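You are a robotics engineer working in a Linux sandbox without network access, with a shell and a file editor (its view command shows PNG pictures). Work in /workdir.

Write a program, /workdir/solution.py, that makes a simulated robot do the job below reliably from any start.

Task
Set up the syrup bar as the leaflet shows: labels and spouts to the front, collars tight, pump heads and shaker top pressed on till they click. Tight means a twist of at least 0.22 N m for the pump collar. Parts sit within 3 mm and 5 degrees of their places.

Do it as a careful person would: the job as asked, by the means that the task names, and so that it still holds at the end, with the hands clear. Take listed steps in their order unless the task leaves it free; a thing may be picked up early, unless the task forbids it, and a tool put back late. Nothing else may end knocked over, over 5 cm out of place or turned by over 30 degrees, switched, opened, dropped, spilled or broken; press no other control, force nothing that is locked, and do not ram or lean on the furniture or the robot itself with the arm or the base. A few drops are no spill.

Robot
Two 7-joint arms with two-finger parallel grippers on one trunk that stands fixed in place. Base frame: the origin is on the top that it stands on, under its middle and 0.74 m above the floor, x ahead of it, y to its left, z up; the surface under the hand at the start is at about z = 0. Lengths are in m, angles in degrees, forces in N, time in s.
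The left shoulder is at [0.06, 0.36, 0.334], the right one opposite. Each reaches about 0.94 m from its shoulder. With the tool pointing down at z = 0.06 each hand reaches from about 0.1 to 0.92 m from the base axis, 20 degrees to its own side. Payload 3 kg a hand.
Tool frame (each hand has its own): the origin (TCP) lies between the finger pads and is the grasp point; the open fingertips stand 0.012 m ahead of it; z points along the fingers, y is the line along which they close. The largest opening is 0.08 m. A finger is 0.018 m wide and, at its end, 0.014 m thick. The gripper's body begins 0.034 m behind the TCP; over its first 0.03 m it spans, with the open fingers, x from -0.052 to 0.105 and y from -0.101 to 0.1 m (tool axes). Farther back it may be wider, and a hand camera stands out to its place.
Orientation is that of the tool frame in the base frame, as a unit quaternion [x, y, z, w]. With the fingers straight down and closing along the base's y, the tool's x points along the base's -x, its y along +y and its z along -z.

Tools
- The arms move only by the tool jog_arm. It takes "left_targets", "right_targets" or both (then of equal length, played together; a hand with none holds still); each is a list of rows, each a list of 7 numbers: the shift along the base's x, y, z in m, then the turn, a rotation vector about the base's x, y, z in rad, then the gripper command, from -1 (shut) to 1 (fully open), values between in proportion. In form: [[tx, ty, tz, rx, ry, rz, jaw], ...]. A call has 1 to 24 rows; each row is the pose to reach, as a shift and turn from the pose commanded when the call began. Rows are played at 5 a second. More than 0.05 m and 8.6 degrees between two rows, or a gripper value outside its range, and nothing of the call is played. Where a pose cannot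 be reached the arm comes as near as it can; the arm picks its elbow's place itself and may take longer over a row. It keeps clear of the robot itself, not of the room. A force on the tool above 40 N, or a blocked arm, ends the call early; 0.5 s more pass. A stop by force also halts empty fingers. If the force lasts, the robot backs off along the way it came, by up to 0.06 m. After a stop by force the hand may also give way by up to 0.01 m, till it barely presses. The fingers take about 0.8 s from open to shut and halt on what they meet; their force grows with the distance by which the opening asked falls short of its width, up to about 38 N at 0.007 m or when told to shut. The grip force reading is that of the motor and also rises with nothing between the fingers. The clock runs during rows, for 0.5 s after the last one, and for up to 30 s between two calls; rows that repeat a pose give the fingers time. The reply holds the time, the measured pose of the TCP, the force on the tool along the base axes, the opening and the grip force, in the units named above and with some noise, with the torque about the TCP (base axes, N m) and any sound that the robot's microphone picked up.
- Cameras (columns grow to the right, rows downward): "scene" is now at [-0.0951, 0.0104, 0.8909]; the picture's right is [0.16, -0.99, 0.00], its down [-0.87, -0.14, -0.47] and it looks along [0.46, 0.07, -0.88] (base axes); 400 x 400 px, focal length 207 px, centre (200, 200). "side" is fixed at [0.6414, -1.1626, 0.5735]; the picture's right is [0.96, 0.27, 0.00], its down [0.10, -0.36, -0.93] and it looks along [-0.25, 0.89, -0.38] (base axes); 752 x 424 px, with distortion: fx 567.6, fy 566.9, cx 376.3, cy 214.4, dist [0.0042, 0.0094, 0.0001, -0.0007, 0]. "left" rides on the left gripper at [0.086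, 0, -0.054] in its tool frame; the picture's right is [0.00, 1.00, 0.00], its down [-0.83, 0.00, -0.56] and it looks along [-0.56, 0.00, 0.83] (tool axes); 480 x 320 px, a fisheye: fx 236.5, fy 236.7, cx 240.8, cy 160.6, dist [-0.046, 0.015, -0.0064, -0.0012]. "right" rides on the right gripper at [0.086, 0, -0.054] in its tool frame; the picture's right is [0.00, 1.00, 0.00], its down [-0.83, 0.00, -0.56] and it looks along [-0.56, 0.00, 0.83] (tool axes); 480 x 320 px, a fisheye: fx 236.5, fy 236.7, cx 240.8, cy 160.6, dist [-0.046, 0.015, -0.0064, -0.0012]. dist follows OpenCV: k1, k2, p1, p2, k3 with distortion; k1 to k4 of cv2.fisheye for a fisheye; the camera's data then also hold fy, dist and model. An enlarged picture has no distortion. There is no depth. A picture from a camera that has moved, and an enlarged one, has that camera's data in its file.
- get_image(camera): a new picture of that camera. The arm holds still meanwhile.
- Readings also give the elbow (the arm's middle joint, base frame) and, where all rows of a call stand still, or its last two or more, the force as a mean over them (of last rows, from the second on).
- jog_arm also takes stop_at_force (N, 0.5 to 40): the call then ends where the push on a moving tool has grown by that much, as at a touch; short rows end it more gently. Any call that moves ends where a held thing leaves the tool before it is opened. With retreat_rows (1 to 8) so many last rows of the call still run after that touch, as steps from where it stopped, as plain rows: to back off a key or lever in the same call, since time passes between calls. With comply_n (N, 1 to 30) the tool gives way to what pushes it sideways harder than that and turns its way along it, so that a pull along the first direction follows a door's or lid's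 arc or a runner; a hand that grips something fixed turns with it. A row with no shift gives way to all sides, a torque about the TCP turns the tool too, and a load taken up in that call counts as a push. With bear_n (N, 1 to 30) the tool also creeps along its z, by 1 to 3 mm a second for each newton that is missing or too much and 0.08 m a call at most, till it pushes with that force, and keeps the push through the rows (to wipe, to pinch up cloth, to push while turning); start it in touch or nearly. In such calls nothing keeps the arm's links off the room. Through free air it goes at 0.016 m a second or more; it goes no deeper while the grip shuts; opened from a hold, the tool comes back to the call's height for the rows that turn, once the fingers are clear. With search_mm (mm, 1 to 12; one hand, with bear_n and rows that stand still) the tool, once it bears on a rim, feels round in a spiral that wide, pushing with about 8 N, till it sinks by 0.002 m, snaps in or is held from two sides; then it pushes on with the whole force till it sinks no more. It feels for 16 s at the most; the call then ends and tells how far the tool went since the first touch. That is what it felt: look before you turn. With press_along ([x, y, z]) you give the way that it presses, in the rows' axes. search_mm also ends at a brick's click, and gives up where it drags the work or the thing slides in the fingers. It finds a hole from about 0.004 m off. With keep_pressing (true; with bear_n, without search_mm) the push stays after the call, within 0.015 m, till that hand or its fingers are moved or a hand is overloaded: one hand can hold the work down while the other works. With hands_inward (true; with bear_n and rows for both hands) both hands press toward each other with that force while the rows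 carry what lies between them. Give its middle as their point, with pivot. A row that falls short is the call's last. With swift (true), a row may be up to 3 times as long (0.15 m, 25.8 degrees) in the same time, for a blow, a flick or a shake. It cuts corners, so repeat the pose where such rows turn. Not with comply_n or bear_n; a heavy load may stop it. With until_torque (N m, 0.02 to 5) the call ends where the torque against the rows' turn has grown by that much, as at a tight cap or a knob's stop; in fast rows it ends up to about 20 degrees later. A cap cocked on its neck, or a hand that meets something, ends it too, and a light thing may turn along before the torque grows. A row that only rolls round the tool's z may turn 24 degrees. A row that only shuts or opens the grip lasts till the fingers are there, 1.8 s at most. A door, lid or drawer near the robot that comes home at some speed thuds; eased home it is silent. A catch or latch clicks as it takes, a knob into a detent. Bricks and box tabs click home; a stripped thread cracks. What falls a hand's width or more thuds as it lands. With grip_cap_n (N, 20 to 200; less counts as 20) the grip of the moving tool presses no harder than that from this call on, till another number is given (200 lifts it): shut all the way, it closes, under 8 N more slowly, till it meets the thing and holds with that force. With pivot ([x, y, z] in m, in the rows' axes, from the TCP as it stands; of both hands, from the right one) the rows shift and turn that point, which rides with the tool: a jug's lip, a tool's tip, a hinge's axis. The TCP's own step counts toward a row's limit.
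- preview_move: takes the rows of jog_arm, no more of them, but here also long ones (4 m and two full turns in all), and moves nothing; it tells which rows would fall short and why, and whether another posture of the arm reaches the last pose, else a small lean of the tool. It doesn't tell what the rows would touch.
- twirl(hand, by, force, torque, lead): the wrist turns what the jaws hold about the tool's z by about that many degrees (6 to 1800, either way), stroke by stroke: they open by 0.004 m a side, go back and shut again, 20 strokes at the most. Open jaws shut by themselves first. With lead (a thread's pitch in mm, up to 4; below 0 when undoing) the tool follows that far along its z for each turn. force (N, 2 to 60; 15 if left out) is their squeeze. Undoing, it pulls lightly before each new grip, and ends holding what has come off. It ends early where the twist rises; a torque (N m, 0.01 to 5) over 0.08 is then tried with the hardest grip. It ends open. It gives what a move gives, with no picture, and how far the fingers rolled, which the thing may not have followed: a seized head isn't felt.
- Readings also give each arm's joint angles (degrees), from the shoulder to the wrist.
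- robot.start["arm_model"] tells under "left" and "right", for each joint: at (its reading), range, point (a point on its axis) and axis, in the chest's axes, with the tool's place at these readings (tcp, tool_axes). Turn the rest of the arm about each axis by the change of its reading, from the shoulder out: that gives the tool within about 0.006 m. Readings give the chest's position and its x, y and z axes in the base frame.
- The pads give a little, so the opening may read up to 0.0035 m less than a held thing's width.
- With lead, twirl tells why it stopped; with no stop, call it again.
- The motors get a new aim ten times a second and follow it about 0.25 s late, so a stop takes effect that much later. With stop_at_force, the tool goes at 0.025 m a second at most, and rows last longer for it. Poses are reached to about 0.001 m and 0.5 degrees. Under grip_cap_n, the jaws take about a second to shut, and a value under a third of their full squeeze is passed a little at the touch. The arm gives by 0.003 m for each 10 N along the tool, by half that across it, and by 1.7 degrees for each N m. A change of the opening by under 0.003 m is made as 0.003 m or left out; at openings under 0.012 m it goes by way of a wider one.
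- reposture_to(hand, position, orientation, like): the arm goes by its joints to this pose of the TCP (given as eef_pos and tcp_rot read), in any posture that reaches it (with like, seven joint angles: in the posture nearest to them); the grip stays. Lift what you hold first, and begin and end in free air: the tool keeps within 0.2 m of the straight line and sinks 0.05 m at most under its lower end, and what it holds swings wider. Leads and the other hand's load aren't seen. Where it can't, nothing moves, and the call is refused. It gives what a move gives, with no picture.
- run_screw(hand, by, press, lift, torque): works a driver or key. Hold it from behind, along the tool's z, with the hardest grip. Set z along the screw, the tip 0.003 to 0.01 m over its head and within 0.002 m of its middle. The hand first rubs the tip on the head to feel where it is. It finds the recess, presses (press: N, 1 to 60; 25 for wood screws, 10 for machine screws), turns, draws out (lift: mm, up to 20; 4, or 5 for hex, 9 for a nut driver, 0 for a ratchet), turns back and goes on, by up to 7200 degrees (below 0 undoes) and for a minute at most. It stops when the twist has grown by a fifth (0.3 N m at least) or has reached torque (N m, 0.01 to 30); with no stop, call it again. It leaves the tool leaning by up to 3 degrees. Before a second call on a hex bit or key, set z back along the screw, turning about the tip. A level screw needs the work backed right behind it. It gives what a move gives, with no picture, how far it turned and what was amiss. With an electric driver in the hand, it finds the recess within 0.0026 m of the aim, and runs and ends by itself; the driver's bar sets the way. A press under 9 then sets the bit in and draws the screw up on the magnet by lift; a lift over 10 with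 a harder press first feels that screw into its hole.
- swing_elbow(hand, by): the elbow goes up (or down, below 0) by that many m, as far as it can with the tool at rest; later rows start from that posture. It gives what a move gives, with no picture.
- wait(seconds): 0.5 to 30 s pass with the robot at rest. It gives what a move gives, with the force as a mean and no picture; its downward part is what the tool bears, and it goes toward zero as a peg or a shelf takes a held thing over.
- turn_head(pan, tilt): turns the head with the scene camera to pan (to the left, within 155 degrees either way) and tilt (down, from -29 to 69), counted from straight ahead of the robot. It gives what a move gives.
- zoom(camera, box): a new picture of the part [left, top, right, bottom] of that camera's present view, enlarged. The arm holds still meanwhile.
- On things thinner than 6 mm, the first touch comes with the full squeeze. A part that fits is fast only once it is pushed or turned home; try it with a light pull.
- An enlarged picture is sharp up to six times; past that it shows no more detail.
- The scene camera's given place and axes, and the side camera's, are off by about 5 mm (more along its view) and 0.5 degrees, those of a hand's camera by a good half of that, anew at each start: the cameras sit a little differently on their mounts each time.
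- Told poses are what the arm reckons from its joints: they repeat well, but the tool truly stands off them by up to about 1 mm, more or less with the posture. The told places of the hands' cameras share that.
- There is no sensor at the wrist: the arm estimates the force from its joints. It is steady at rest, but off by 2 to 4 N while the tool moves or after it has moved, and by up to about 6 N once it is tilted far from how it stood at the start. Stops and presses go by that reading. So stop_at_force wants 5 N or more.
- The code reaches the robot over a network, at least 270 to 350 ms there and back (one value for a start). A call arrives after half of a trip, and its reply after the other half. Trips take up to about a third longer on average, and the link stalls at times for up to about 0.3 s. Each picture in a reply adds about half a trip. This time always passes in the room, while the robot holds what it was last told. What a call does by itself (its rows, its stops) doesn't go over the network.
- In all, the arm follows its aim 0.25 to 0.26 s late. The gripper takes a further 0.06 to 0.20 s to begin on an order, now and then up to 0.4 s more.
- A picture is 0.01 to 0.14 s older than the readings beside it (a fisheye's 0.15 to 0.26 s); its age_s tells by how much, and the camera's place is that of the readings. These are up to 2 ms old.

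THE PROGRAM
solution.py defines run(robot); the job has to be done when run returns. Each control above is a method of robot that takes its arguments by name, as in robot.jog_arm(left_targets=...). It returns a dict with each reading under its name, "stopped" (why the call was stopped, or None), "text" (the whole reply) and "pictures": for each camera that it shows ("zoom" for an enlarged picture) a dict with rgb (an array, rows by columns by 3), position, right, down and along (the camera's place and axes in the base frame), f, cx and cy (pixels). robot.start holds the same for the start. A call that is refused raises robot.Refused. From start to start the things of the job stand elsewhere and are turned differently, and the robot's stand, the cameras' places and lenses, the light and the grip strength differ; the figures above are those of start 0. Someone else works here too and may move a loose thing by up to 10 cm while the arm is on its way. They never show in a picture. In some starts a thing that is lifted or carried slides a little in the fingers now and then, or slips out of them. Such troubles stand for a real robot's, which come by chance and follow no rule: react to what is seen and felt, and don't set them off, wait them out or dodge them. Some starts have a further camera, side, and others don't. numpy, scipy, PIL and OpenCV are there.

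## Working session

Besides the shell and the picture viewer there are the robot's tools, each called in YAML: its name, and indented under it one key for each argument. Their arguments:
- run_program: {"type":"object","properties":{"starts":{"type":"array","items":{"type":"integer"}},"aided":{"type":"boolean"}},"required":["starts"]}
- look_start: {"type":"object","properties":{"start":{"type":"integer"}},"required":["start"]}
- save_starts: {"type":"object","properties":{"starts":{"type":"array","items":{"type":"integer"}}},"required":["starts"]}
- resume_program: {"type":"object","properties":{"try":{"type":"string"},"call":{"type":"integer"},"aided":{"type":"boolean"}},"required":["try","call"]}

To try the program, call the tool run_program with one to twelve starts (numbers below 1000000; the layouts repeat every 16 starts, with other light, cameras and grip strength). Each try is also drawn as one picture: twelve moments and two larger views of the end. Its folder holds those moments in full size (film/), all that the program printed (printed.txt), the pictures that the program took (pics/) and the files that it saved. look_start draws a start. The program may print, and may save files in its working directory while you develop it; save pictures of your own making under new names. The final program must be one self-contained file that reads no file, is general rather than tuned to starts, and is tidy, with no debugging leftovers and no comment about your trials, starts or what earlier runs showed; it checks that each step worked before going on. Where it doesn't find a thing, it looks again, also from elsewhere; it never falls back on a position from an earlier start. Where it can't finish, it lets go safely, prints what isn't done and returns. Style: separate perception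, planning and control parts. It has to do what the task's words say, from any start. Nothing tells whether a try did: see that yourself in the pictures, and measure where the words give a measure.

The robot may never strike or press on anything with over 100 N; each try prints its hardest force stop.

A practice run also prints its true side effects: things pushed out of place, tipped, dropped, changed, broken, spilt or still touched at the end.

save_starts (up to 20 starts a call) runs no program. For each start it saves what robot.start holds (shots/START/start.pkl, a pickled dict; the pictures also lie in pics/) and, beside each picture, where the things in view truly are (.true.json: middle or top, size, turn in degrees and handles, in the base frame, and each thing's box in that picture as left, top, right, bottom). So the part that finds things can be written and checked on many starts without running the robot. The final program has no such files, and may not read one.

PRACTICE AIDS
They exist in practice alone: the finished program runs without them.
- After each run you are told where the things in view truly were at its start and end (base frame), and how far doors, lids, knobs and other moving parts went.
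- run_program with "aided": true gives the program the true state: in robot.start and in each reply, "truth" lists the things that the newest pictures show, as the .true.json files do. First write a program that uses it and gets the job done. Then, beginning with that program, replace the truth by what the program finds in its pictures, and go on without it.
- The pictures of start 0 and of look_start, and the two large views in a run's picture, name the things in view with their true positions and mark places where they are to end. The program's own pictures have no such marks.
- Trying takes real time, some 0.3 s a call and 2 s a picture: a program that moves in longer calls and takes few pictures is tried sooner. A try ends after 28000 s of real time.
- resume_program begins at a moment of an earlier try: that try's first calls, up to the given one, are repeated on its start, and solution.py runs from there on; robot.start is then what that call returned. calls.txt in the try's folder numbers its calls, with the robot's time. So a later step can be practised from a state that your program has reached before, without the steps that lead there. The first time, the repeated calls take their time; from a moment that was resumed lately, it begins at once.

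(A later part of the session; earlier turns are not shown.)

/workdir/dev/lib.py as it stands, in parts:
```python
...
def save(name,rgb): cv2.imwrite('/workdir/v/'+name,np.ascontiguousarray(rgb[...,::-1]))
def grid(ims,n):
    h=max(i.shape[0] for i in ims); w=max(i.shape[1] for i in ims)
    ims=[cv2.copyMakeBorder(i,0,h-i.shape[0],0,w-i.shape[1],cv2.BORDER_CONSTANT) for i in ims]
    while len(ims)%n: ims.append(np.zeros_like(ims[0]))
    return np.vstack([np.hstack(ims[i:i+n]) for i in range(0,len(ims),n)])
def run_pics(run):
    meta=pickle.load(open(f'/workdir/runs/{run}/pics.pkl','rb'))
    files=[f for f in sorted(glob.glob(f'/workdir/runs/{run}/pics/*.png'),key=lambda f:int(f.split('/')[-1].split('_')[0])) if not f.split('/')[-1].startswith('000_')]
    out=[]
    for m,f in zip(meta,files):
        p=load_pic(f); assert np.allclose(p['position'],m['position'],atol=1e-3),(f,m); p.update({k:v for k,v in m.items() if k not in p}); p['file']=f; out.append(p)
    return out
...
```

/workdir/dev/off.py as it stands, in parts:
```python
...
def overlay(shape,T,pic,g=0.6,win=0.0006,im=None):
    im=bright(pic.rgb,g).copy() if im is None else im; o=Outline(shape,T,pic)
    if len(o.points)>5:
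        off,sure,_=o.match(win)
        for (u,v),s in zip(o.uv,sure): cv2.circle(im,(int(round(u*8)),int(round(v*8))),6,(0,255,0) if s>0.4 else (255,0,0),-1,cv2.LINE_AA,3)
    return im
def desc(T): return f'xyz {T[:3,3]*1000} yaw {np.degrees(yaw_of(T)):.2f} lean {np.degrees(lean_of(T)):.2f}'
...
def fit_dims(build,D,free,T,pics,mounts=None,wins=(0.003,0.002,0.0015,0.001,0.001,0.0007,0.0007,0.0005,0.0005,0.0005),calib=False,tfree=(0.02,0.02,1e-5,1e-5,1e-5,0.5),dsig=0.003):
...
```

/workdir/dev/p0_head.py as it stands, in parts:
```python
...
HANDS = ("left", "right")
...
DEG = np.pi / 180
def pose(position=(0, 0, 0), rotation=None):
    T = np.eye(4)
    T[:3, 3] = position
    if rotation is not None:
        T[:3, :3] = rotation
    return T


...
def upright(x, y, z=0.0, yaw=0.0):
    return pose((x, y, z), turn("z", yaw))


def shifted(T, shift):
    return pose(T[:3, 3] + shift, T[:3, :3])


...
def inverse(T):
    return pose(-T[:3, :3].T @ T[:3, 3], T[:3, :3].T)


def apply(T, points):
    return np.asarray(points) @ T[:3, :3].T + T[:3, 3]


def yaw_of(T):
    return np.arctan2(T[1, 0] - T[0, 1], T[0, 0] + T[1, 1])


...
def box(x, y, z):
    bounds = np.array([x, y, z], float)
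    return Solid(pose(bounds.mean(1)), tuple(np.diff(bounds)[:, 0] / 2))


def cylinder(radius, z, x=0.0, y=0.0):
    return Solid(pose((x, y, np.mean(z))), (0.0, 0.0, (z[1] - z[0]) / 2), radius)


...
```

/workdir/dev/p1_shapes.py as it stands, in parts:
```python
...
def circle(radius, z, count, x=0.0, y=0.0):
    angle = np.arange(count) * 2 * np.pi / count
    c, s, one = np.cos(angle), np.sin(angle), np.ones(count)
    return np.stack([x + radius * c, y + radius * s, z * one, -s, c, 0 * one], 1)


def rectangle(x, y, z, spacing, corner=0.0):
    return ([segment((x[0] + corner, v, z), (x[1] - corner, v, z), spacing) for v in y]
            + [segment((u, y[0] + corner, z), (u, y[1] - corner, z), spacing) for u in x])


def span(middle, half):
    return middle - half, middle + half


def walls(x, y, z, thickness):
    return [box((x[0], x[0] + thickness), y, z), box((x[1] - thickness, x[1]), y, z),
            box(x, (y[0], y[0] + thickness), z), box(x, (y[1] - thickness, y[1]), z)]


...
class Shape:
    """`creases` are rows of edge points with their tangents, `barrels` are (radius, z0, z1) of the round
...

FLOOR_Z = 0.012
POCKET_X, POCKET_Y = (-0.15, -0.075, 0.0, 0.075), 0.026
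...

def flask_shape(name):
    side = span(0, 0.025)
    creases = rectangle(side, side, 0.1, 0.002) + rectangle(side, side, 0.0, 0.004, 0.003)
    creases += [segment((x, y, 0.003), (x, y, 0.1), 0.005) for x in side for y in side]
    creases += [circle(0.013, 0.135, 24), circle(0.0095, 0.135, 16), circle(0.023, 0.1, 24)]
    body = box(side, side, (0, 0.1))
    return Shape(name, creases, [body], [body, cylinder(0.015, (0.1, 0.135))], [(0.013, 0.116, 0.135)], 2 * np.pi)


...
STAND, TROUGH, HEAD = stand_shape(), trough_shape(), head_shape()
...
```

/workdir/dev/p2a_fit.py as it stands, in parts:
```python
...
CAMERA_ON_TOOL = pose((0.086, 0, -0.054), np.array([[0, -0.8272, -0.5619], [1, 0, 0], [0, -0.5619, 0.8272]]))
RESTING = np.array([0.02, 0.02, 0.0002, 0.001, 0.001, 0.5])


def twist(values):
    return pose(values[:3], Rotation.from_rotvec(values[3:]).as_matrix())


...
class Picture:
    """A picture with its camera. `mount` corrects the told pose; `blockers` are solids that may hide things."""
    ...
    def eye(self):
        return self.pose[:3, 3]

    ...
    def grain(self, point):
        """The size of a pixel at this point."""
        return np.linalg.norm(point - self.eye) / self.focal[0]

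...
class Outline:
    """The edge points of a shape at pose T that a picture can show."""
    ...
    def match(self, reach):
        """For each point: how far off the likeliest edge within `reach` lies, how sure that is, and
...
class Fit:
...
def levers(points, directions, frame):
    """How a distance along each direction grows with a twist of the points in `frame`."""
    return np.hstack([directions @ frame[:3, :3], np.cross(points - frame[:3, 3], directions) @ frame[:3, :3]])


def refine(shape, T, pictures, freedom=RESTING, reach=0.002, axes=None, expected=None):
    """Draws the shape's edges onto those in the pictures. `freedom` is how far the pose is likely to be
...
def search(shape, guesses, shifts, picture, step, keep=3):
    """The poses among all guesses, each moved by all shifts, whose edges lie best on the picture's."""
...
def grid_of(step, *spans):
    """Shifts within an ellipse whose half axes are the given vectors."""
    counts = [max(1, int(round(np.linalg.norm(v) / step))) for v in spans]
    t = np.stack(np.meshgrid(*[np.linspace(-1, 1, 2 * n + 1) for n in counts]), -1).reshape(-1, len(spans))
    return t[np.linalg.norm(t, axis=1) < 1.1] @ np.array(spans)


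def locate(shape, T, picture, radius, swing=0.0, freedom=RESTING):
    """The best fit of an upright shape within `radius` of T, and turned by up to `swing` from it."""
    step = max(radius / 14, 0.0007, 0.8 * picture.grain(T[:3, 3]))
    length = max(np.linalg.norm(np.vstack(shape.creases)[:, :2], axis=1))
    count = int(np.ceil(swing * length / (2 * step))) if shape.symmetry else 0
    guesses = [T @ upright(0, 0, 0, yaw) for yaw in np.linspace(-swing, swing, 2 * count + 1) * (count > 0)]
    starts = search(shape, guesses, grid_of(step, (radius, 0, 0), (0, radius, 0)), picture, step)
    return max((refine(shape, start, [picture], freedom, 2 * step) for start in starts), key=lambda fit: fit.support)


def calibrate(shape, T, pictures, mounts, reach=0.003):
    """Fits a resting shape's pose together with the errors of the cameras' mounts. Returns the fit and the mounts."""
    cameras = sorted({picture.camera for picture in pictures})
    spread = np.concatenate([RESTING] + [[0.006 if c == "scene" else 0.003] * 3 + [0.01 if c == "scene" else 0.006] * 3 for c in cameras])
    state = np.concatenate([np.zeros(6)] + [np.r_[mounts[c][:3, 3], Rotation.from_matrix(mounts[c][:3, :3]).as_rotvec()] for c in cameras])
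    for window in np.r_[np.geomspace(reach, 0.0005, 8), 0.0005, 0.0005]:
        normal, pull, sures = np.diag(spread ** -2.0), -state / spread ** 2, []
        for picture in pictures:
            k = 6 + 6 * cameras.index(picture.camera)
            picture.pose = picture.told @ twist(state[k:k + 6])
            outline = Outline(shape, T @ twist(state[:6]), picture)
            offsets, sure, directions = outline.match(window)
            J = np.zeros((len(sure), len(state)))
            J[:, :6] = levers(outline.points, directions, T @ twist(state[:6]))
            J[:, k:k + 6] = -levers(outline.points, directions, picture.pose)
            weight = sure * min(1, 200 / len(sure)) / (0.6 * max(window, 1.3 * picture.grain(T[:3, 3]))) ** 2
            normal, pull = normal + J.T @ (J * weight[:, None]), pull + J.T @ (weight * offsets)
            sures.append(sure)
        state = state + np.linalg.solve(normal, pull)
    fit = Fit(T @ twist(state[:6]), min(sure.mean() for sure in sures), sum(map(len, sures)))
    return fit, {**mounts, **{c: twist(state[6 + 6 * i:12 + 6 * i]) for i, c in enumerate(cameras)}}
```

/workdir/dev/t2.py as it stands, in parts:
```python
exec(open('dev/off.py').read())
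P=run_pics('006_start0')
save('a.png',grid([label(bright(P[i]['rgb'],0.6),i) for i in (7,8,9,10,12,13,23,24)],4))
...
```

View /workdir/v/a.png

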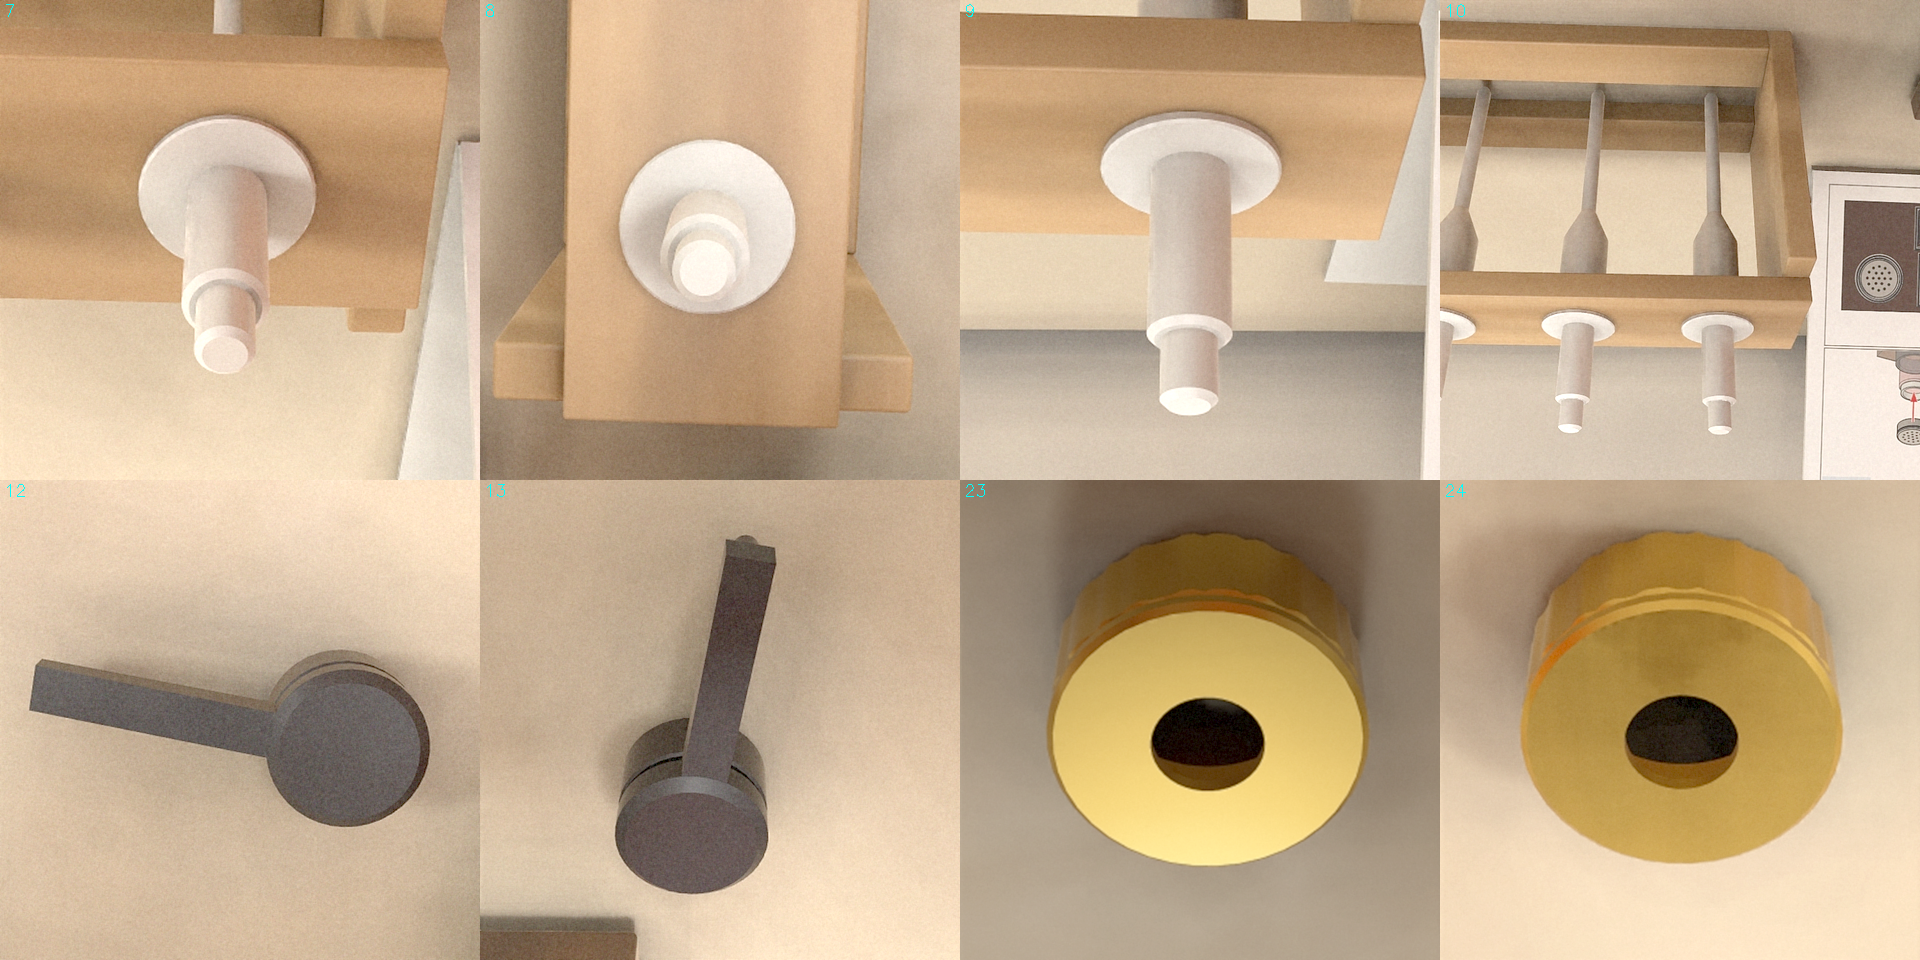

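View /workdir/v/b.png

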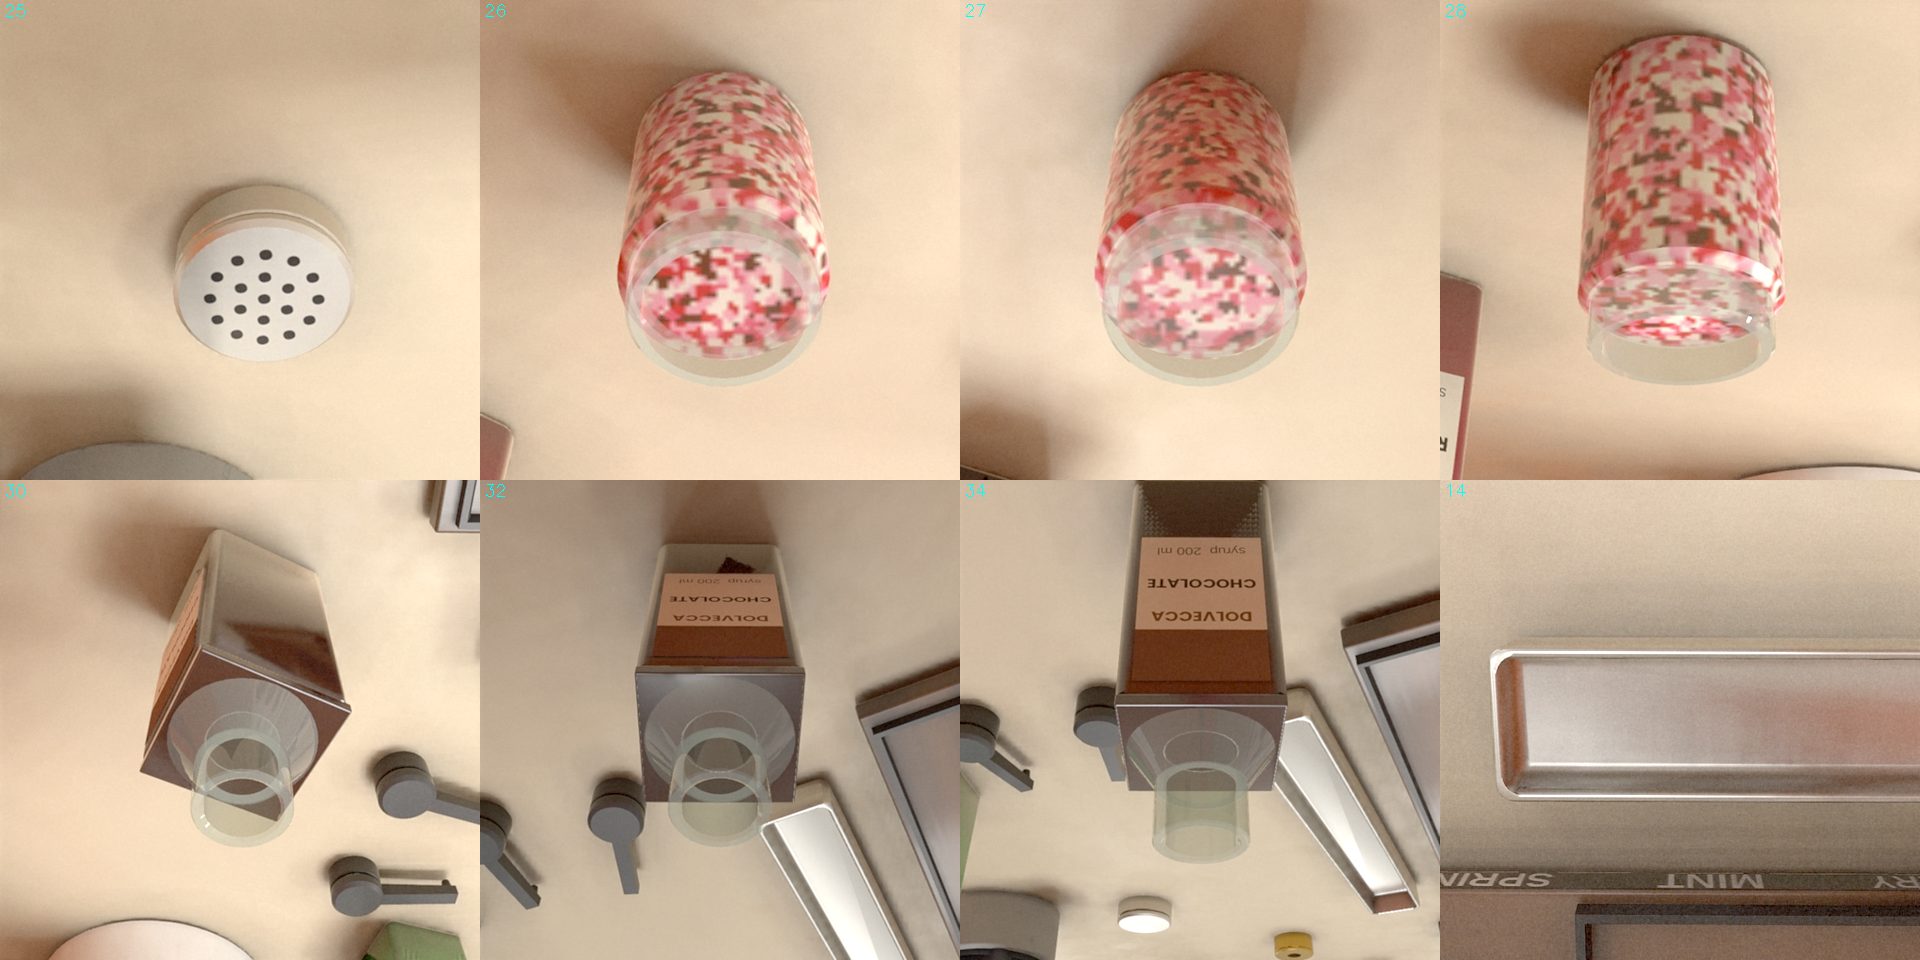

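```bash
cd /workdir; export OMP_NUM_THREADS=1 OPENBLAS_NUM_THREADS=1; cat > dev/t1.py <<'E'
exec(open('dev/off.py').read())
P=run_pics('006_start0')
pics=[Picture(p,p['camera']) for p in P if p.get('tag')=='stand']
T=upright(.432,.036,0,-90*DEG)
def build(d):
    c=rectangle(span(0,d['hx']),span(0,d['hy']),d['zf'],0.0051,0.003)
    c+=rectangle(span(d['tx'],d['tix']+d['tw']),span(d['ty'],d['tiy']+d['tw']),d['tz'],0.0081)+rectangle(span(d['tx'],d['tix']),span(d['ty'],d['tiy']),d['tz'],0.0081)
    c+=rectangle(span(d['tx'],d['tix']),span(d['ty'],d['tiy']),d['zf'],0.0081)
    c+=[circle(d['ro'],d['rz'],36,d['rx'],d['ry']),circle(d['ri'],d['rz'],36,d['rx'],d['ry'])]
    op=[box(span(0,.195),span(0,.0625),(0,d['zf'])),cylinder(d['ro'],(0.01,d['rz']),d['rx'],d['ry'])]+walls(span(d['tx'],d['tix']+d['tw']),span(d['ty'],d['tiy']+d['tw']),(0.01,d['tz']),d['tw'])
    for i in range(4):
        x=d['px']+i*d['pitch']
        for h in (d['po'],d['pi']): c+=rectangle(span(x,h),span(d['py'],h),d['pz'],0.0051)
        c+=rectangle(span(x,d['pb']),span(d['py'],d['pb']),d['zf'],0.0081)
        op+=walls(span(x,d['po']),span(d['py'],d['po']),(0.01,d['pz']),d['po']-d['pi'])
    return Shape('s',c,op,op)
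D=dict(hx=.195,hy=.0625,zf=.016,tx=-.038,ty=-.0336,tw=.003,tix=.1465,tiy=.0215,tz=.0224,ro=.028,ri=.025,rz=.0348,rx=.152,ry=.0255,px=-.152,pitch=.076,po=.031,pi=.028,pb=.026,py=.0255,pz=.044)
m={h:np.eye(4) for h in HANDS}
for p in pics:
    f=locate(build(D),T,p,0.008,2*DEG); print(p.camera[0],(f.pose[:3,3]-T[:3,3])*1000,round(np.degrees(yaw_of(f.pose)),2),round(f.support,2))
f,m=calibrate(build(D),T,pics,m,0.003); print(desc(f.pose),f.support)
for h in HANDS: print(h,m[h][:3,3]*1000,np.degrees(Rotation.from_matrix(m[h][:3,:3]).as_rotvec()))
D,T,m=fit_dims(build,D,[k for k in D if k not in('hx',)],f.pose,pics,m,calib=True,wins=[.0015]*4+[.001]*6+[.0007]*6)
print(desc(T))
for h in HANDS: print(h,m[h][:3,3]*1000,np.degrees(Rotation.from_matrix(m[h][:3,:3]).as_rotvec()))
pickle.dump(m,open('v/mounts0.pkl','wb'))
S=build(D)
for p in pics: f=refine(S,T,[p],reach=0.0015); print((f.pose[:3,3]-T[:3,3])*1000,round(f.support,2),end=';')
save('a.png',grid([cv2.resize(overlay(S,T,pics[i],0.5,0.0007)[60:420],None,fx=1.5,fy=1.5) for i in (0,2,3,4)],2))
E
python3 dev/t1.py
```

```text
r [-1.99 -1.83  0.27] -90.33 0.6
r [-2.51 -2.38  0.24] -90.29 0.63
r [ 1.57 -0.67  0.18] -90.32 0.68
r [-3.61  0.92  0.24] -90.4 0.64
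r [0.72 1.99 0.06] -90.24 0.53
r [-1.73 -2.64  0.11] -90.04 0.63
r [-1.94 -2.48  0.22] -90.23 0.6
l [-4.1   1.05 -0.03] -90.2 0.5
l [-1.69 -3.41 -0.  ] -90.12 0.53
l [ 1.58 -5.73 -0.03] -89.95 0.41
l [-1.69  4.92 -0.04] -90.29 0.46
l [ 3.01 -0.18  0.07] -90.11 0.42
l [-0.68  0.09  0.11] -90.25 0.48
l [ 1.65 -2.84  0.04] -90.12 0.5
xyz [431.89  36.06  -0.06] yaw -90.10 lean 0.03 0.27080888685346377
left [-0.53  3.83 -0.02] [0.61 0.15 0.04]
right [-0.86  3.31 -0.63] [ 0.53  0.29 -0.11]
hy=62.43(0.03) zf=14.99(0.06) tx=-37.12(0.06) ty=-33.61(0.03) tw=2.52(0.03) tix=146.41(0.05) tiy=22.06(0.02) tz=22.30(0.06) ro=27.60(0.04) ri=24.52(0.04) rz=33.88(0.08) rx=152.54(0.06) ry=25.73(0.05) px=-151.34(0.06) pitch=75.71(0.02) po=31.14(0.02) pi=28.15(0.02) pb=26.47(0.03) py=25.59(0.03) pz=43.90(0.05) support [0.48 0.49 0.45 0.39 0.46 0.56 0.63 0.48 0.49 0.36 0.28 0.33 0.54 0.58]
xyz [431.64  36.31  -0.06] yaw -90.14 lean 0.03
left [-0.96  4.29 -0.04] [0.74 0.29 0.01]
right [-3.17  3.51  0.06] [ 0.56  0.75 -0.13]
[-0.29 -0.03  0.05] 0.55;[-0.21  0.44  0.01] 0.57;[ 0.62 -0.16  0.03] 0.6;[ 0.36 -0.58  0.08] 0.53;[-0.26  0.12  0.08] 0.55;[-0.16  0.12  0.02] 0.62;[-0.1   0.   -0.01] 0.67;[ 0.09  0.13 -0.1 ] 0.53;[ 0.04  0.31 -0.08] 0.55;[0.17 0.08 0.04] 0.41;[ 0.02 -0.14  0.01] 0.38;[ 0.21 -0.04  0.12] 0.41;[ 0.05 -0.35  0.04] 0.61;[ 0.07  0.   -0.04] 0.62;
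```

View /workdir/v/a.png

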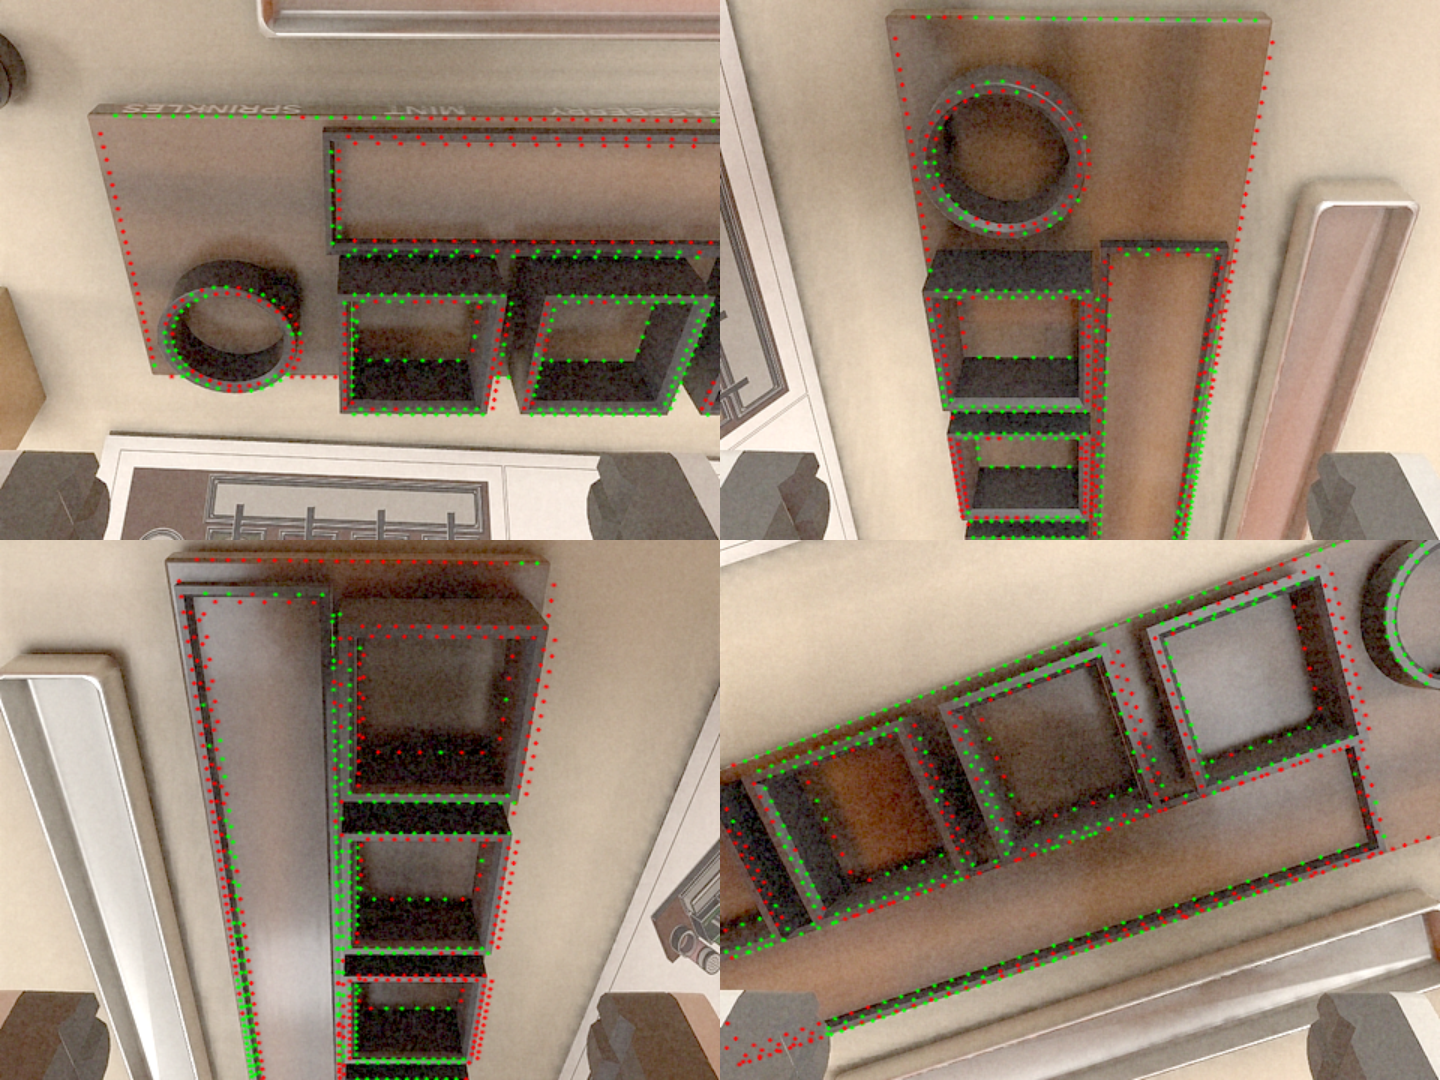

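```bash
cd /workdir; export OMP_NUM_THREADS=1 OPENBLAS_NUM_THREADS=1; python3 - <<'E'
s=open('dev/p2a_fit.py').read()
i=s.index('def calibrate(')
s=s[:i]+'''def calibrate(shape, pictures, seen_at, mounts):
    """Fits a resting shape's pose together with the errors of the cameras' mounts, starting from where each
    picture by itself shows it. Returns the fit and the mounts."""
    cameras = sorted({picture.camera for picture in pictures})
    spread = np.concatenate([RESTING] + [[0.006 if c == "scene" else 0.003] * 3 + [0.01 if c == "scene" else 0.006] * 3 for c in cameras])
    state = np.concatenate([np.zeros(6)] + [np.r_[mounts[c][:3, 3], Rotation.from_matrix(mounts[c][:3, :3]).as_rotvec()] for c in cameras])
    T = seen_at[0]
    in_camera = [inverse(picture.pose) @ seen for picture, seen in zip(pictures, seen_at)]
    for round_, window in enumerate((0.001, 0.001, 0.001, 0.0012, 0.001, 0.0008, 0.0007, 0.0007)):
        normal, pull, sures = np.diag(spread ** -2.0), -state / spread ** 2, []
        for picture, seen in zip(pictures, in_camera):
            k = 6 + 6 * cameras.index(picture.camera)
            picture.pose = picture.told @ twist(state[k:k + 6])
            joint = T @ twist(state[:6])
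            outline = Outline(shape, picture.pose @ seen if round_ < 3 else joint, picture)
            offsets, sure, directions = outline.match(window)
            offsets = offsets + ((outline.points - apply(joint, outline.local[:, :3])) * directions).sum(1)
            J = np.zeros((len(sure), len(state)))
            J[:, :6] = levers(outline.points, directions, joint)
            J[:, k:k + 6] = -levers(outline.points, directions, picture.pose)
            weight = sure * min(1, 200 / len(sure)) / (0.6 * max(window, 1.3 * picture.grain(T[:3, 3]))) ** 2
            if round_:
                weight = weight / (1 + (offsets / 0.001) ** 2)
            normal, pull = normal + J.T @ (J * weight[:, None]), pull + J.T @ (weight * offsets)
            sures.append(sure)
        state = state + np.linalg.solve(normal, pull)
    fit = Fit(T @ twist(state[:6]), min(sure.mean() for sure in sures), sum(map(len, sures)))
    return fit, {**mounts, **{c: twist(state[6 + 6 * i:12 + 6 * i]) for i, c in enumerate(cameras)}}
'''
open('dev/p2a_fit.py','w').write(s)
s=open('dev/t1.py').read()
s=s.replace("for p in pics:\n    f=locate(build(D),T,p,0.008,2*DEG); print(p.camera[0],(f.pose[:3,3]-T[:3,3])*1000,round(np.degrees(yaw_of(f.pose)),2),round(f.support,2))\nf,m=calibrate(build(D),T,pics,m,0.003)","seen=[locate(build(D),T,p,0.008,2*DEG).pose for p in pics]\nf,m=calibrate(build(D),pics,seen,m)")
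s=s.replace("wins=[.0015]*4+[.001]*6+[.0007]*6","wins=[.001]*10+[.0007]*6")
s=s.replace("    c+=rectangle(span(d['tx'],d['tix']),span(d['ty'],d['tiy']),d['zf'],0.0081)\n","    c+=rectangle(span(d['tx'],d['tix']),span(d['ty'],d['tiy']),d['zf'],0.0081)+rectangle(span(0,d['hx']),span(0,d['hy']),0,0.0051,0.003)\n")
s=s.replace("        c+=rectangle(span(x,d['pb'])","        c+=rectangle(span(x,d['po']),span(d['py'],d['po']),d['zf'],0.0081)\n        c+=rectangle(span(x,d['pb'])")
s=s.replace("[k for k in D if k not in('hx',)]","list(D)")
open('dev/t1.py','w').write(s)
E
python3 dev/t1.py
```

```text
xyz [431.3   35.87   0.03] yaw -90.16 lean 0.04 0.17523848032460262
left [ 2.34  0.08 -2.76] [-0.34 -0.3  -0.  ]
right [1.92 1.6  1.66] [ 0.13  0.08 -0.08]
hx=194.35(0.04) hy=61.93(0.02) zf=15.62(0.05) tx=-37.99(0.06) ty=-33.48(0.03) tw=3.81(0.03) tix=146.10(0.05) tiy=21.21(0.02) tz=21.86(0.06) ro=27.41(0.04) ri=24.65(0.04) rz=35.62(0.07) rx=151.89(0.05) ry=25.66(0.05) px=-151.95(0.04) pitch=75.95(0.01) po=31.03(0.01) pi=27.87(0.02) pb=25.94(0.03) py=25.60(0.02) pz=43.58(0.04) support [0.73 0.75 0.72 0.7  0.68 0.77 0.77 0.72 0.72 0.55 0.45 0.21 0.78 0.75]
xyz [430.86  36.14   0.03] yaw -90.17 lean 0.04
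left [ 1.28 -0.1  -3.69] [-0.24  0.05  0.02]
right [2.1  0.97 2.75] [ 0.04  0.07 -0.11]
[0.   0.2  0.01] 0.78;[-0.02  0.02 -0.03] 0.77;[-0.11 -0.07 -0.08] 0.77;[0.03 0.07 0.09] 0.77;[ 0.01  0.15 -0.  ] 0.73;[-0.01 -0.29  0.01] 0.87;[-0.01 -0.2   0.03] 0.84;[ 0.12  0.14 -0.09] 0.78;[ 0.08  0.04 -0.11] 0.76;[ 0.01  0.46 -0.13] 0.61;[-0.46 -0.01 -0.04] 0.53;[0.25 0.76 0.04] 0.32;[ 0.   -0.21  0.18] 0.86;[-0.05  0.03  0.16] 0.82;
```

View /workdir/v/a.png

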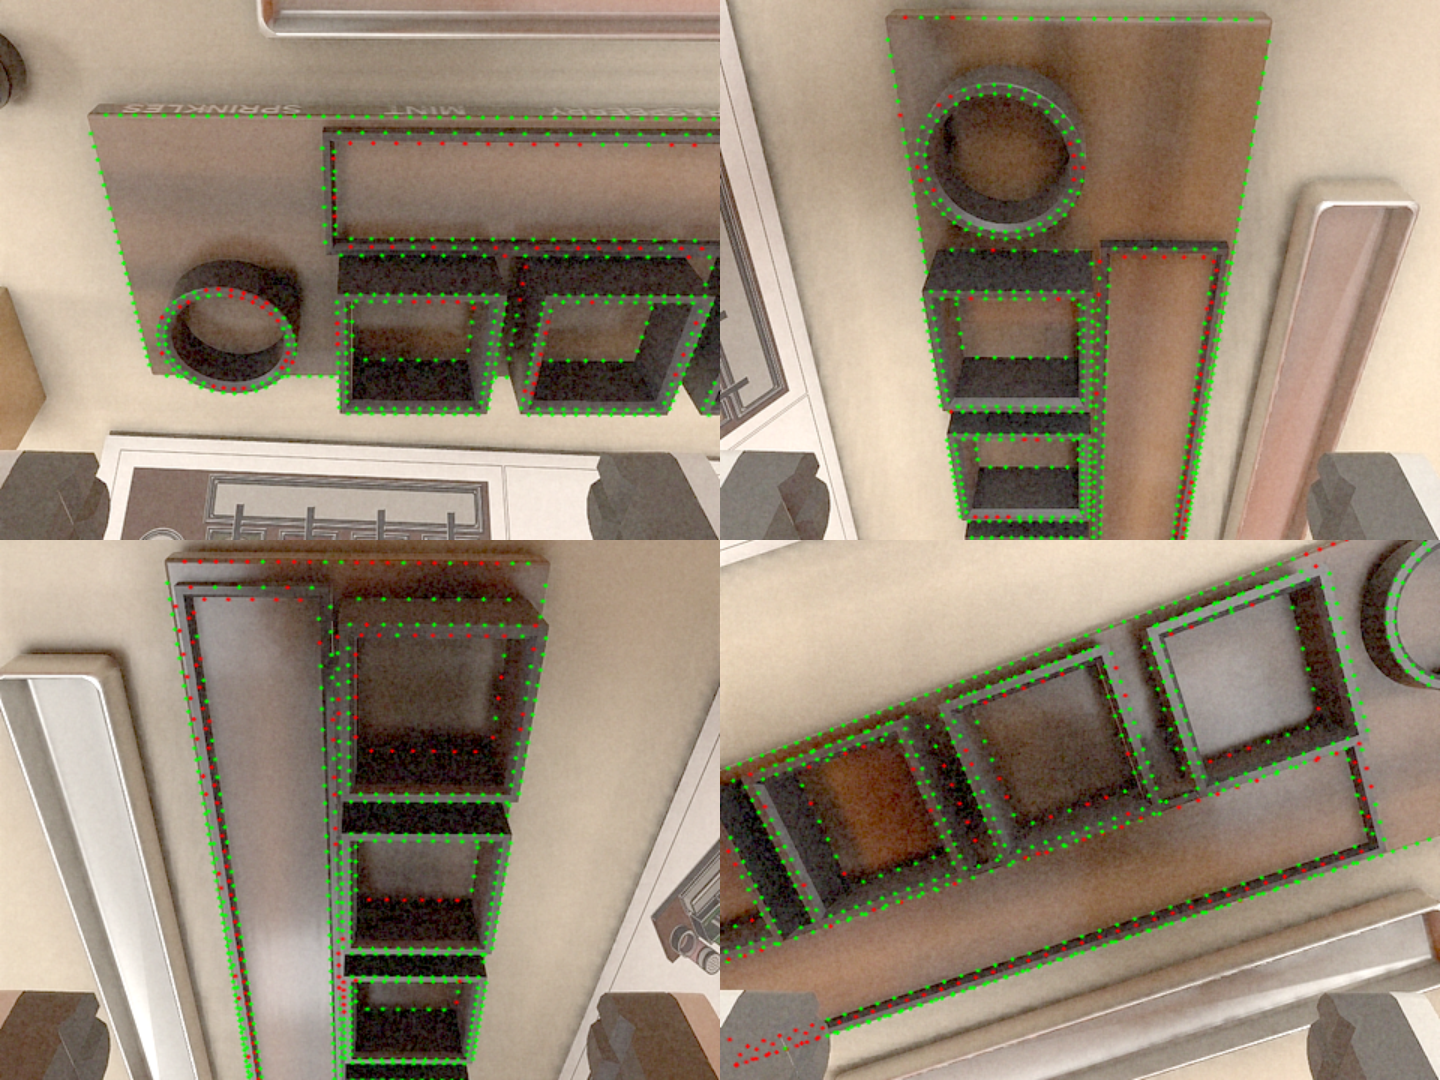

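```bash
cd /workdir; export OMP_NUM_THREADS=1 OPENBLAS_NUM_THREADS=1; python3 - <<'E'
s=open('dev/p1_shapes.py').read()
i=s.index('FLOOR_Z = '); j=s.index('def flask_shape')
s=s[:i]+'''FLOOR_Z = 0.016
POCKET_X, POCKET_Y = (-0.152, -0.076, 0.0, 0.076), 0.0255
RING_X, TROUGH_X, TROUGH_Y = 0.152, -0.038, -0.0335


def stand_shape():
    plate = span(0, 0.1948), span(0, 0.0623)
    rim, bed = (span(TROUGH_X, 0.15), span(TROUGH_Y, 0.025)), (span(TROUGH_X, 0.146), span(TROUGH_Y, 0.021))
    creases = rectangle(*plate, FLOOR_Z - 0.0003, 0.005, 0.003) + rectangle(*plate, 0.0003, 0.005, 0.003)
    creases += rectangle(*rim, 0.022, 0.008) + rectangle(*bed, 0.022, 0.008) + rectangle(*bed, FLOOR_Z, 0.008)
    creases += [circle(0.0276, 0.036, 36, RING_X, POCKET_Y), circle(0.0247, 0.036, 36, RING_X, POCKET_Y),
                circle(0.0276, FLOOR_Z, 24, RING_X, POCKET_Y)]
    opaque = [box(*plate, (0.001, FLOOR_Z - 0.001)), cylinder(0.0276, (0.01, 0.036), RING_X, POCKET_Y)] + walls(*rim, (0.01, 0.022), 0.004)
    for x in POCKET_X:
        for half, z, spacing in ((0.031, 0.044, 0.005), (0.028, 0.044, 0.005), (0.031, FLOOR_Z, 0.008), (0.026, FLOOR_Z, 0.008)):
            creases += rectangle(span(x, half), span(POCKET_Y, half), z, spacing)
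        opaque += walls(span(x, 0.031), span(POCKET_Y, 0.031), (0.01, 0.044), 0.003)
    bulk = [box(*plate, (0, 0.022)), box((-0.183, 0.107), span(POCKET_Y, 0.031), (0, 0.044)),
            cylinder(0.028, (0, 0.036), RING_X, POCKET_Y)]
    return Shape("stand", creases, opaque, bulk, symmetry=2 * np.pi)


'''+s[j:]
open('dev/p1_shapes.py','w').write(s)
s=open('dev/p2a_fit.py').read()
s=s.replace("RESTING = np.array([0.02, 0.02, 0.0002, 0.001, 0.001, 0.5])","RESTING = np.array([0.02, 0.02, 0.0002, 0.001, 0.001, 0.5])\nUNCALIBRATED = np.array([0.02, 0.02, 0.004, 0.005, 0.005, 0.5])")
open('dev/p2a_fit.py','w').write(s)
E
cat > dev/t1b.py <<'E'
exec(open('dev/off.py').read())
P=run_pics('006_start0')
T=upright(.432,.036,0,-90*DEG)
S=[p for p in P if p.get('tag')=='stand']
t=time.time()
pics=[Picture(p,p['camera']) for p in S]
fits=[locate(STAND,T,p,0.008,2*DEG,UNCALIBRATED) for p in pics]
print(time.time()-t)
for f in fits: print((f.pose[:3,3]-T[:3,3])*1000,round(np.degrees(yaw_of(f.pose)),2),round(f.support,2))
for sub in (range(7),range(7,14),[0,2,3],[2,3],[2,3,6],[7,9,10],[9,10],[9,10,12],range(14)):
    pics=[Picture(S[i],S[i]['camera']) for i in sub]; t=time.time()
    f,m=calibrate(STAND,pics,[fits[i].pose for i in sub],{h:np.eye(4) for h in HANDS}); print(list(sub),desc(f.pose),round(f.support,2),round(time.time()-t,1))
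    for h in HANDS:
        if np.abs(m[h][:3,3]).max()>0: print('   ',h,m[h][:3,3]*1000,np.degrees(Rotation.from_matrix(m[h][:3,:3]).as_rotvec()),'at .1',(apply(m[h],[0,0,.1])-[0,0,.1])*1000,'at .2',(apply(m[h],[0,0,.2])-[0,0,.2])*1000)
pickle.dump(m,open('v/mounts0.pkl','wb'))
for p in pics: g=refine(STAND,f.pose,[p],reach=0.0015); print((g.pose[:3,3]-f.pose[:3,3])*1000,round(g.support,2),end=';')
E
python3 dev/t1b.py; python3 -c "
import json;print([t for t in json.load(open('shots/0/pics/000_scene.true.json'))['things'] if 'stand' in t['name']])"
```

```text
6.912605285644531
[-2.86 -1.98  1.33] -90.28 0.74
[-3.17 -2.3   1.11] -90.32 0.71
[ 1.52 -1.48  0.94] -90.36 0.75
[-3.71  2.25  1.57] -90.39 0.75
[1.06 2.12 1.94] -90.25 0.72
[-1.78 -2.46  1.95] -90.26 0.89
[-2.25 -2.55  2.16] -90.3 0.86
[-5.6   0.97  1.  ] -89.91 0.48
[-1.71 -3.38 -0.15] -90.17 0.5
[ 0.85 -7.57  1.46] -90.25 0.46
[ 0.16  3.18 -0.94] -90.19 0.49
[ 3.43 -3.24  0.19] -90.07 0.44
[-1.81 -1.5  -3.59] -90.13 0.89
[-1.81 -1.42 -3.5 ] -90.14 0.83
[0, 1, 2, 3, 4, 5, 6] xyz [430.92  36.13   0.23] yaw -90.19 lean 0.06 0.62 0.7
    right [2.17 1.11 1.77] [ 0.05  0.06 -0.11] at .1 [2.28 1.03 1.77] at .2 [2.38 0.94 1.77]
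[7, 8, 9, 10, 11, 12, 13] xyz [432.28  35.12   0.42] yaw -90.14 lean 0.20 0.51 0.7
    left [-0.24  2.02 -3.98] [-0.08  0.15  0.01] at .1 [ 0.02  2.15 -3.98] at .2 [ 0.28  2.29 -3.98]
[0, 2, 3] xyz [430.9   36.14   1.33] yaw -90.11 lean 0.05 0.69 0.3
    right [1.31 2.1  1.08] [ 0.08  0.19 -0.21] at .1 [1.63 1.96 1.08] at .2 [1.96 1.82 1.08]
[2, 3] xyz [430.91  36.01   0.94] yaw -90.29 lean 0.03 0.7 0.2
    right [1.66 1.94 1.01] [0.12 0.18 0.01] at .1 [1.98 1.74 1.01] at .2 [2.29 1.53 1.01]
[2, 3, 6] xyz [430.92  36.07   0.87] yaw -90.41 lean 0.04 0.7 0.3
    right [2.06 1.74 1.18] [0.09 0.13 0.11] at .1 [2.29 1.59 1.18] at .2 [2.52 1.44 1.18]
[7, 9, 10] xyz [432.57  36.02   1.02] yaw -89.72 lean 0.34 0.38 0.3
    left [-1.39  4.96  3.59] [-0.11  0.2  -0.44] at .1 [-1.04  5.16  3.58] at .2 [-0.7   5.35  3.58]
[9, 10] xyz [432.41  34.79   1.45] yaw -90.11 lean 0.15 0.38 0.2
    left [1.02 3.21 1.89] [-0.34 -0.21 -0.21] at .1 [0.65 3.8  1.89] at .2 [0.28 4.39 1.89]
[9, 10, 12] xyz [432.2   34.43   1.3 ] yaw -89.88 lean 0.14 0.54 0.3
    left [-0.75  2.66 -4.73] [-0.05  0.16 -0.28] at .1 [-0.47  2.75 -4.73] at .2 [-0.2   2.84 -4.73]
[0, 1, 2, 3, 4, 5, 6, 7, 8, 9, 10, 11, 12, 13] xyz [430.96  36.11   0.05] yaw -90.16 lean 0.09 0.21 1.4
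    left [ 1.89  0.18 -4.2 ] [-0.21 -0.1   0.03] at .1 [ 1.71  0.55 -4.2 ] at .2 [ 1.54  0.92 -4.2 ]
    right [2.08 1.14 1.97] [ 0.06  0.08 -0.11] at .1 [2.21 1.04 1.97] at .2 [2.34 0.94 1.97]
[-0.13  0.32  0.02] 0.74;[-0.1  -0.   -0.02] 0.7;[-0.11  0.01 -0.09] 0.73;[-0.03  0.15  0.09] 0.75;[-0.1   0.21  0.06] 0.71;[ 0.04 -0.15  0.02] 0.88;[ 0.05 -0.26  0.03] 0.86;[ 0.16  0.13 -0.19] 0.74;[ 0.1  -0.11 -0.11] 0.66;[ 0.23  0.61 -0.19] 0.56;[ 0.09 -0.02 -0.01] 0.49;[-0.09  0.86 -0.  ] 0.32;[ 0.19 -0.17  0.08] 0.89;[ 0.06 -0.1   0.09] 0.84;[{'name': 'syrup stand', 'centre': [0.432, 0.036, 0.022], 'size': [0.39, 0.125, 0.044], 'yaw': -90.0, 'tilt': 0, 'foot_top_z': [0.0, 0.044], 'box': [173, 172, 255, 208]}]
```

```bash
cd /workdir; export OMP_NUM_THREADS=1 OPENBLAS_NUM_THREADS=1; python3 - <<'E'
s=open('dev/p2a_fit.py').read()
s=s.replace('''    starts = search(shape, guesses, grid_of(step, (radius, 0, 0), (0, radius, 0)), picture, step)
''','''    if freedom[2] > 0.002:
        guesses = [shifted(G, depth * picture.pose[:3, 2]) for G in guesses for depth in freedom[2] * np.linspace(-2, 2, 7)]
    starts = search(shape, guesses, grid_of(step, (radius, 0, 0), (0, radius, 0)), picture, step)
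''')
open('dev/p2a_fit.py','w').write(s)
s=open('dev/t1b.py').read().replace("0.008,2*DEG","0.011,0.5*DEG")
open('dev/t1b.py','w').write(s)
E
python3 dev/t1b.py
```

```text
9.715144157409668
[-2.89 -1.98  1.38] -90.3 0.73
[-3.22 -2.3   1.17] -90.27 0.7
[ 1.52 -1.48  0.94] -90.36 0.75
[-3.69  2.62  1.79] -90.4 0.77
[1.06 2.12 1.95] -90.25 0.72
[-1.78 -2.46  1.98] -90.27 0.88
[-2.26 -2.56  2.21] -90.3 0.86
[ 0.6  -1.14 -4.47] -90.09 0.75
[ 0.83 -1.42 -4.61] -90.13 0.68
[ 0.54 -0.03 -5.59] -90.2 0.75
[-0.41 -1.07 -4.34] -90.25 0.77
[ 1.6  -0.69 -4.03] -90.05 0.7
[-1.81 -1.5  -3.61] -90.14 0.89
[-1.8  -1.44 -3.57] -90.14 0.85
[0, 1, 2, 3, 4, 5, 6] xyz [430.92  36.13   0.24] yaw -90.19 lean 0.05 0.62 0.7
    right [2.18 1.11 1.76] [ 0.05  0.06 -0.11] at .1 [2.28 1.03 1.76] at .2 [2.38 0.95 1.76]
[7, 8, 9, 10, 11, 12, 13] xyz [431.96  35.2   -3.07] yaw -90.19 lean 0.17 0.32 0.6
    left [ 0.24  1.47 -0.74] [0.   0.07 0.09] at .1 [ 0.36  1.47 -0.74] at .2 [ 0.47  1.47 -0.74]
[0, 2, 3] xyz [430.91  36.14   1.38] yaw -90.10 lean 0.05 0.69 0.3
    right [1.29 2.12 1.06] [ 0.08  0.19 -0.21] at .1 [1.62 1.99 1.06] at .2 [1.95 1.85 1.06]
[2, 3] xyz [430.91  36.03   0.94] yaw -90.29 lean 0.02 0.69 0.2
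    right [1.69 1.96 1.18] [0.11 0.17 0.  ] at .1 [1.99 1.77 1.18] at .2 [2.3  1.59 1.18]
[2, 3, 6] xyz [430.92  36.08   0.87] yaw -90.42 lean 0.03 0.7 0.3
    right [2.09 1.76 1.21] [0.09 0.13 0.12] at .1 [2.31 1.61 1.21] at .2 [2.53 1.45 1.21]
[7, 9, 10] xyz [431.99  34.86  -4.47] yaw -89.98 lean 0.18 0.66 0.3
    left [-1.04 -0.99 -0.31] [-0.15  0.23 -0.14] at .1 [-0.64 -0.72 -0.31] at .2 [-0.24 -0.46 -0.31]
[9, 10] xyz [432.11  34.63  -5.59] yaw -90.28 lean 0.16 0.69 0.2
    left [-0.65 -1.49  0.45] [-0.14  0.26  0.21] at .1 [-0.2  -1.25  0.44] at .2 [ 0.25 -1.01  0.44]
[9, 10, 12] xyz [432.09  35.91  -5.58] yaw -90.82 lean 0.15 0.57 0.3
    left [ 1.57 -0.62  1.61] [-0.2  -0.04  0.67] at .1 [ 1.5  -0.27  1.61] at .2 [1.43 0.08 1.61]
[0, 1, 2, 3, 4, 5, 6, 7, 8, 9, 10, 11, 12, 13] xyz [431.68  35.35   0.31] yaw -90.16 lean 0.07 0.2 1.3
    left [ 0.7   0.03 -4.27] [-0.4  -0.01  0.  ] at .1 [ 0.69  0.73 -4.28] at .2 [ 0.67  1.44 -4.28]
    right [1.37 2.42 1.91] [ 0.19  0.07 -0.11] at .1 [1.5  2.09 1.91] at .2 [1.62 1.76 1.91]
[-0.24  0.4   0.06] 0.73;[-0.24  0.09  0.  ] 0.7;[-0.13  1.29 -0.14] 0.73;[ 0.07  0.25 -0.  ] 0.47;[-1.17 -0.01 -0.08] 0.52;[-0.02 -0.08 -0.01] 0.88;[-0.04 -0.17 -0.  ] 0.86;[-0.13  0.23 -0.05] 0.75;[ 0.   -0.03 -0.05] 0.66;[ 0.08 -0.9  -0.09] 0.71;[ 0.63 -0.18  0.1 ] 0.69;[ 0.96 -0.49  0.05] 0.7;[ 0.01 -0.08  0.1 ] 0.89;[ 0.02 -0.05  0.07] 0.84;
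```

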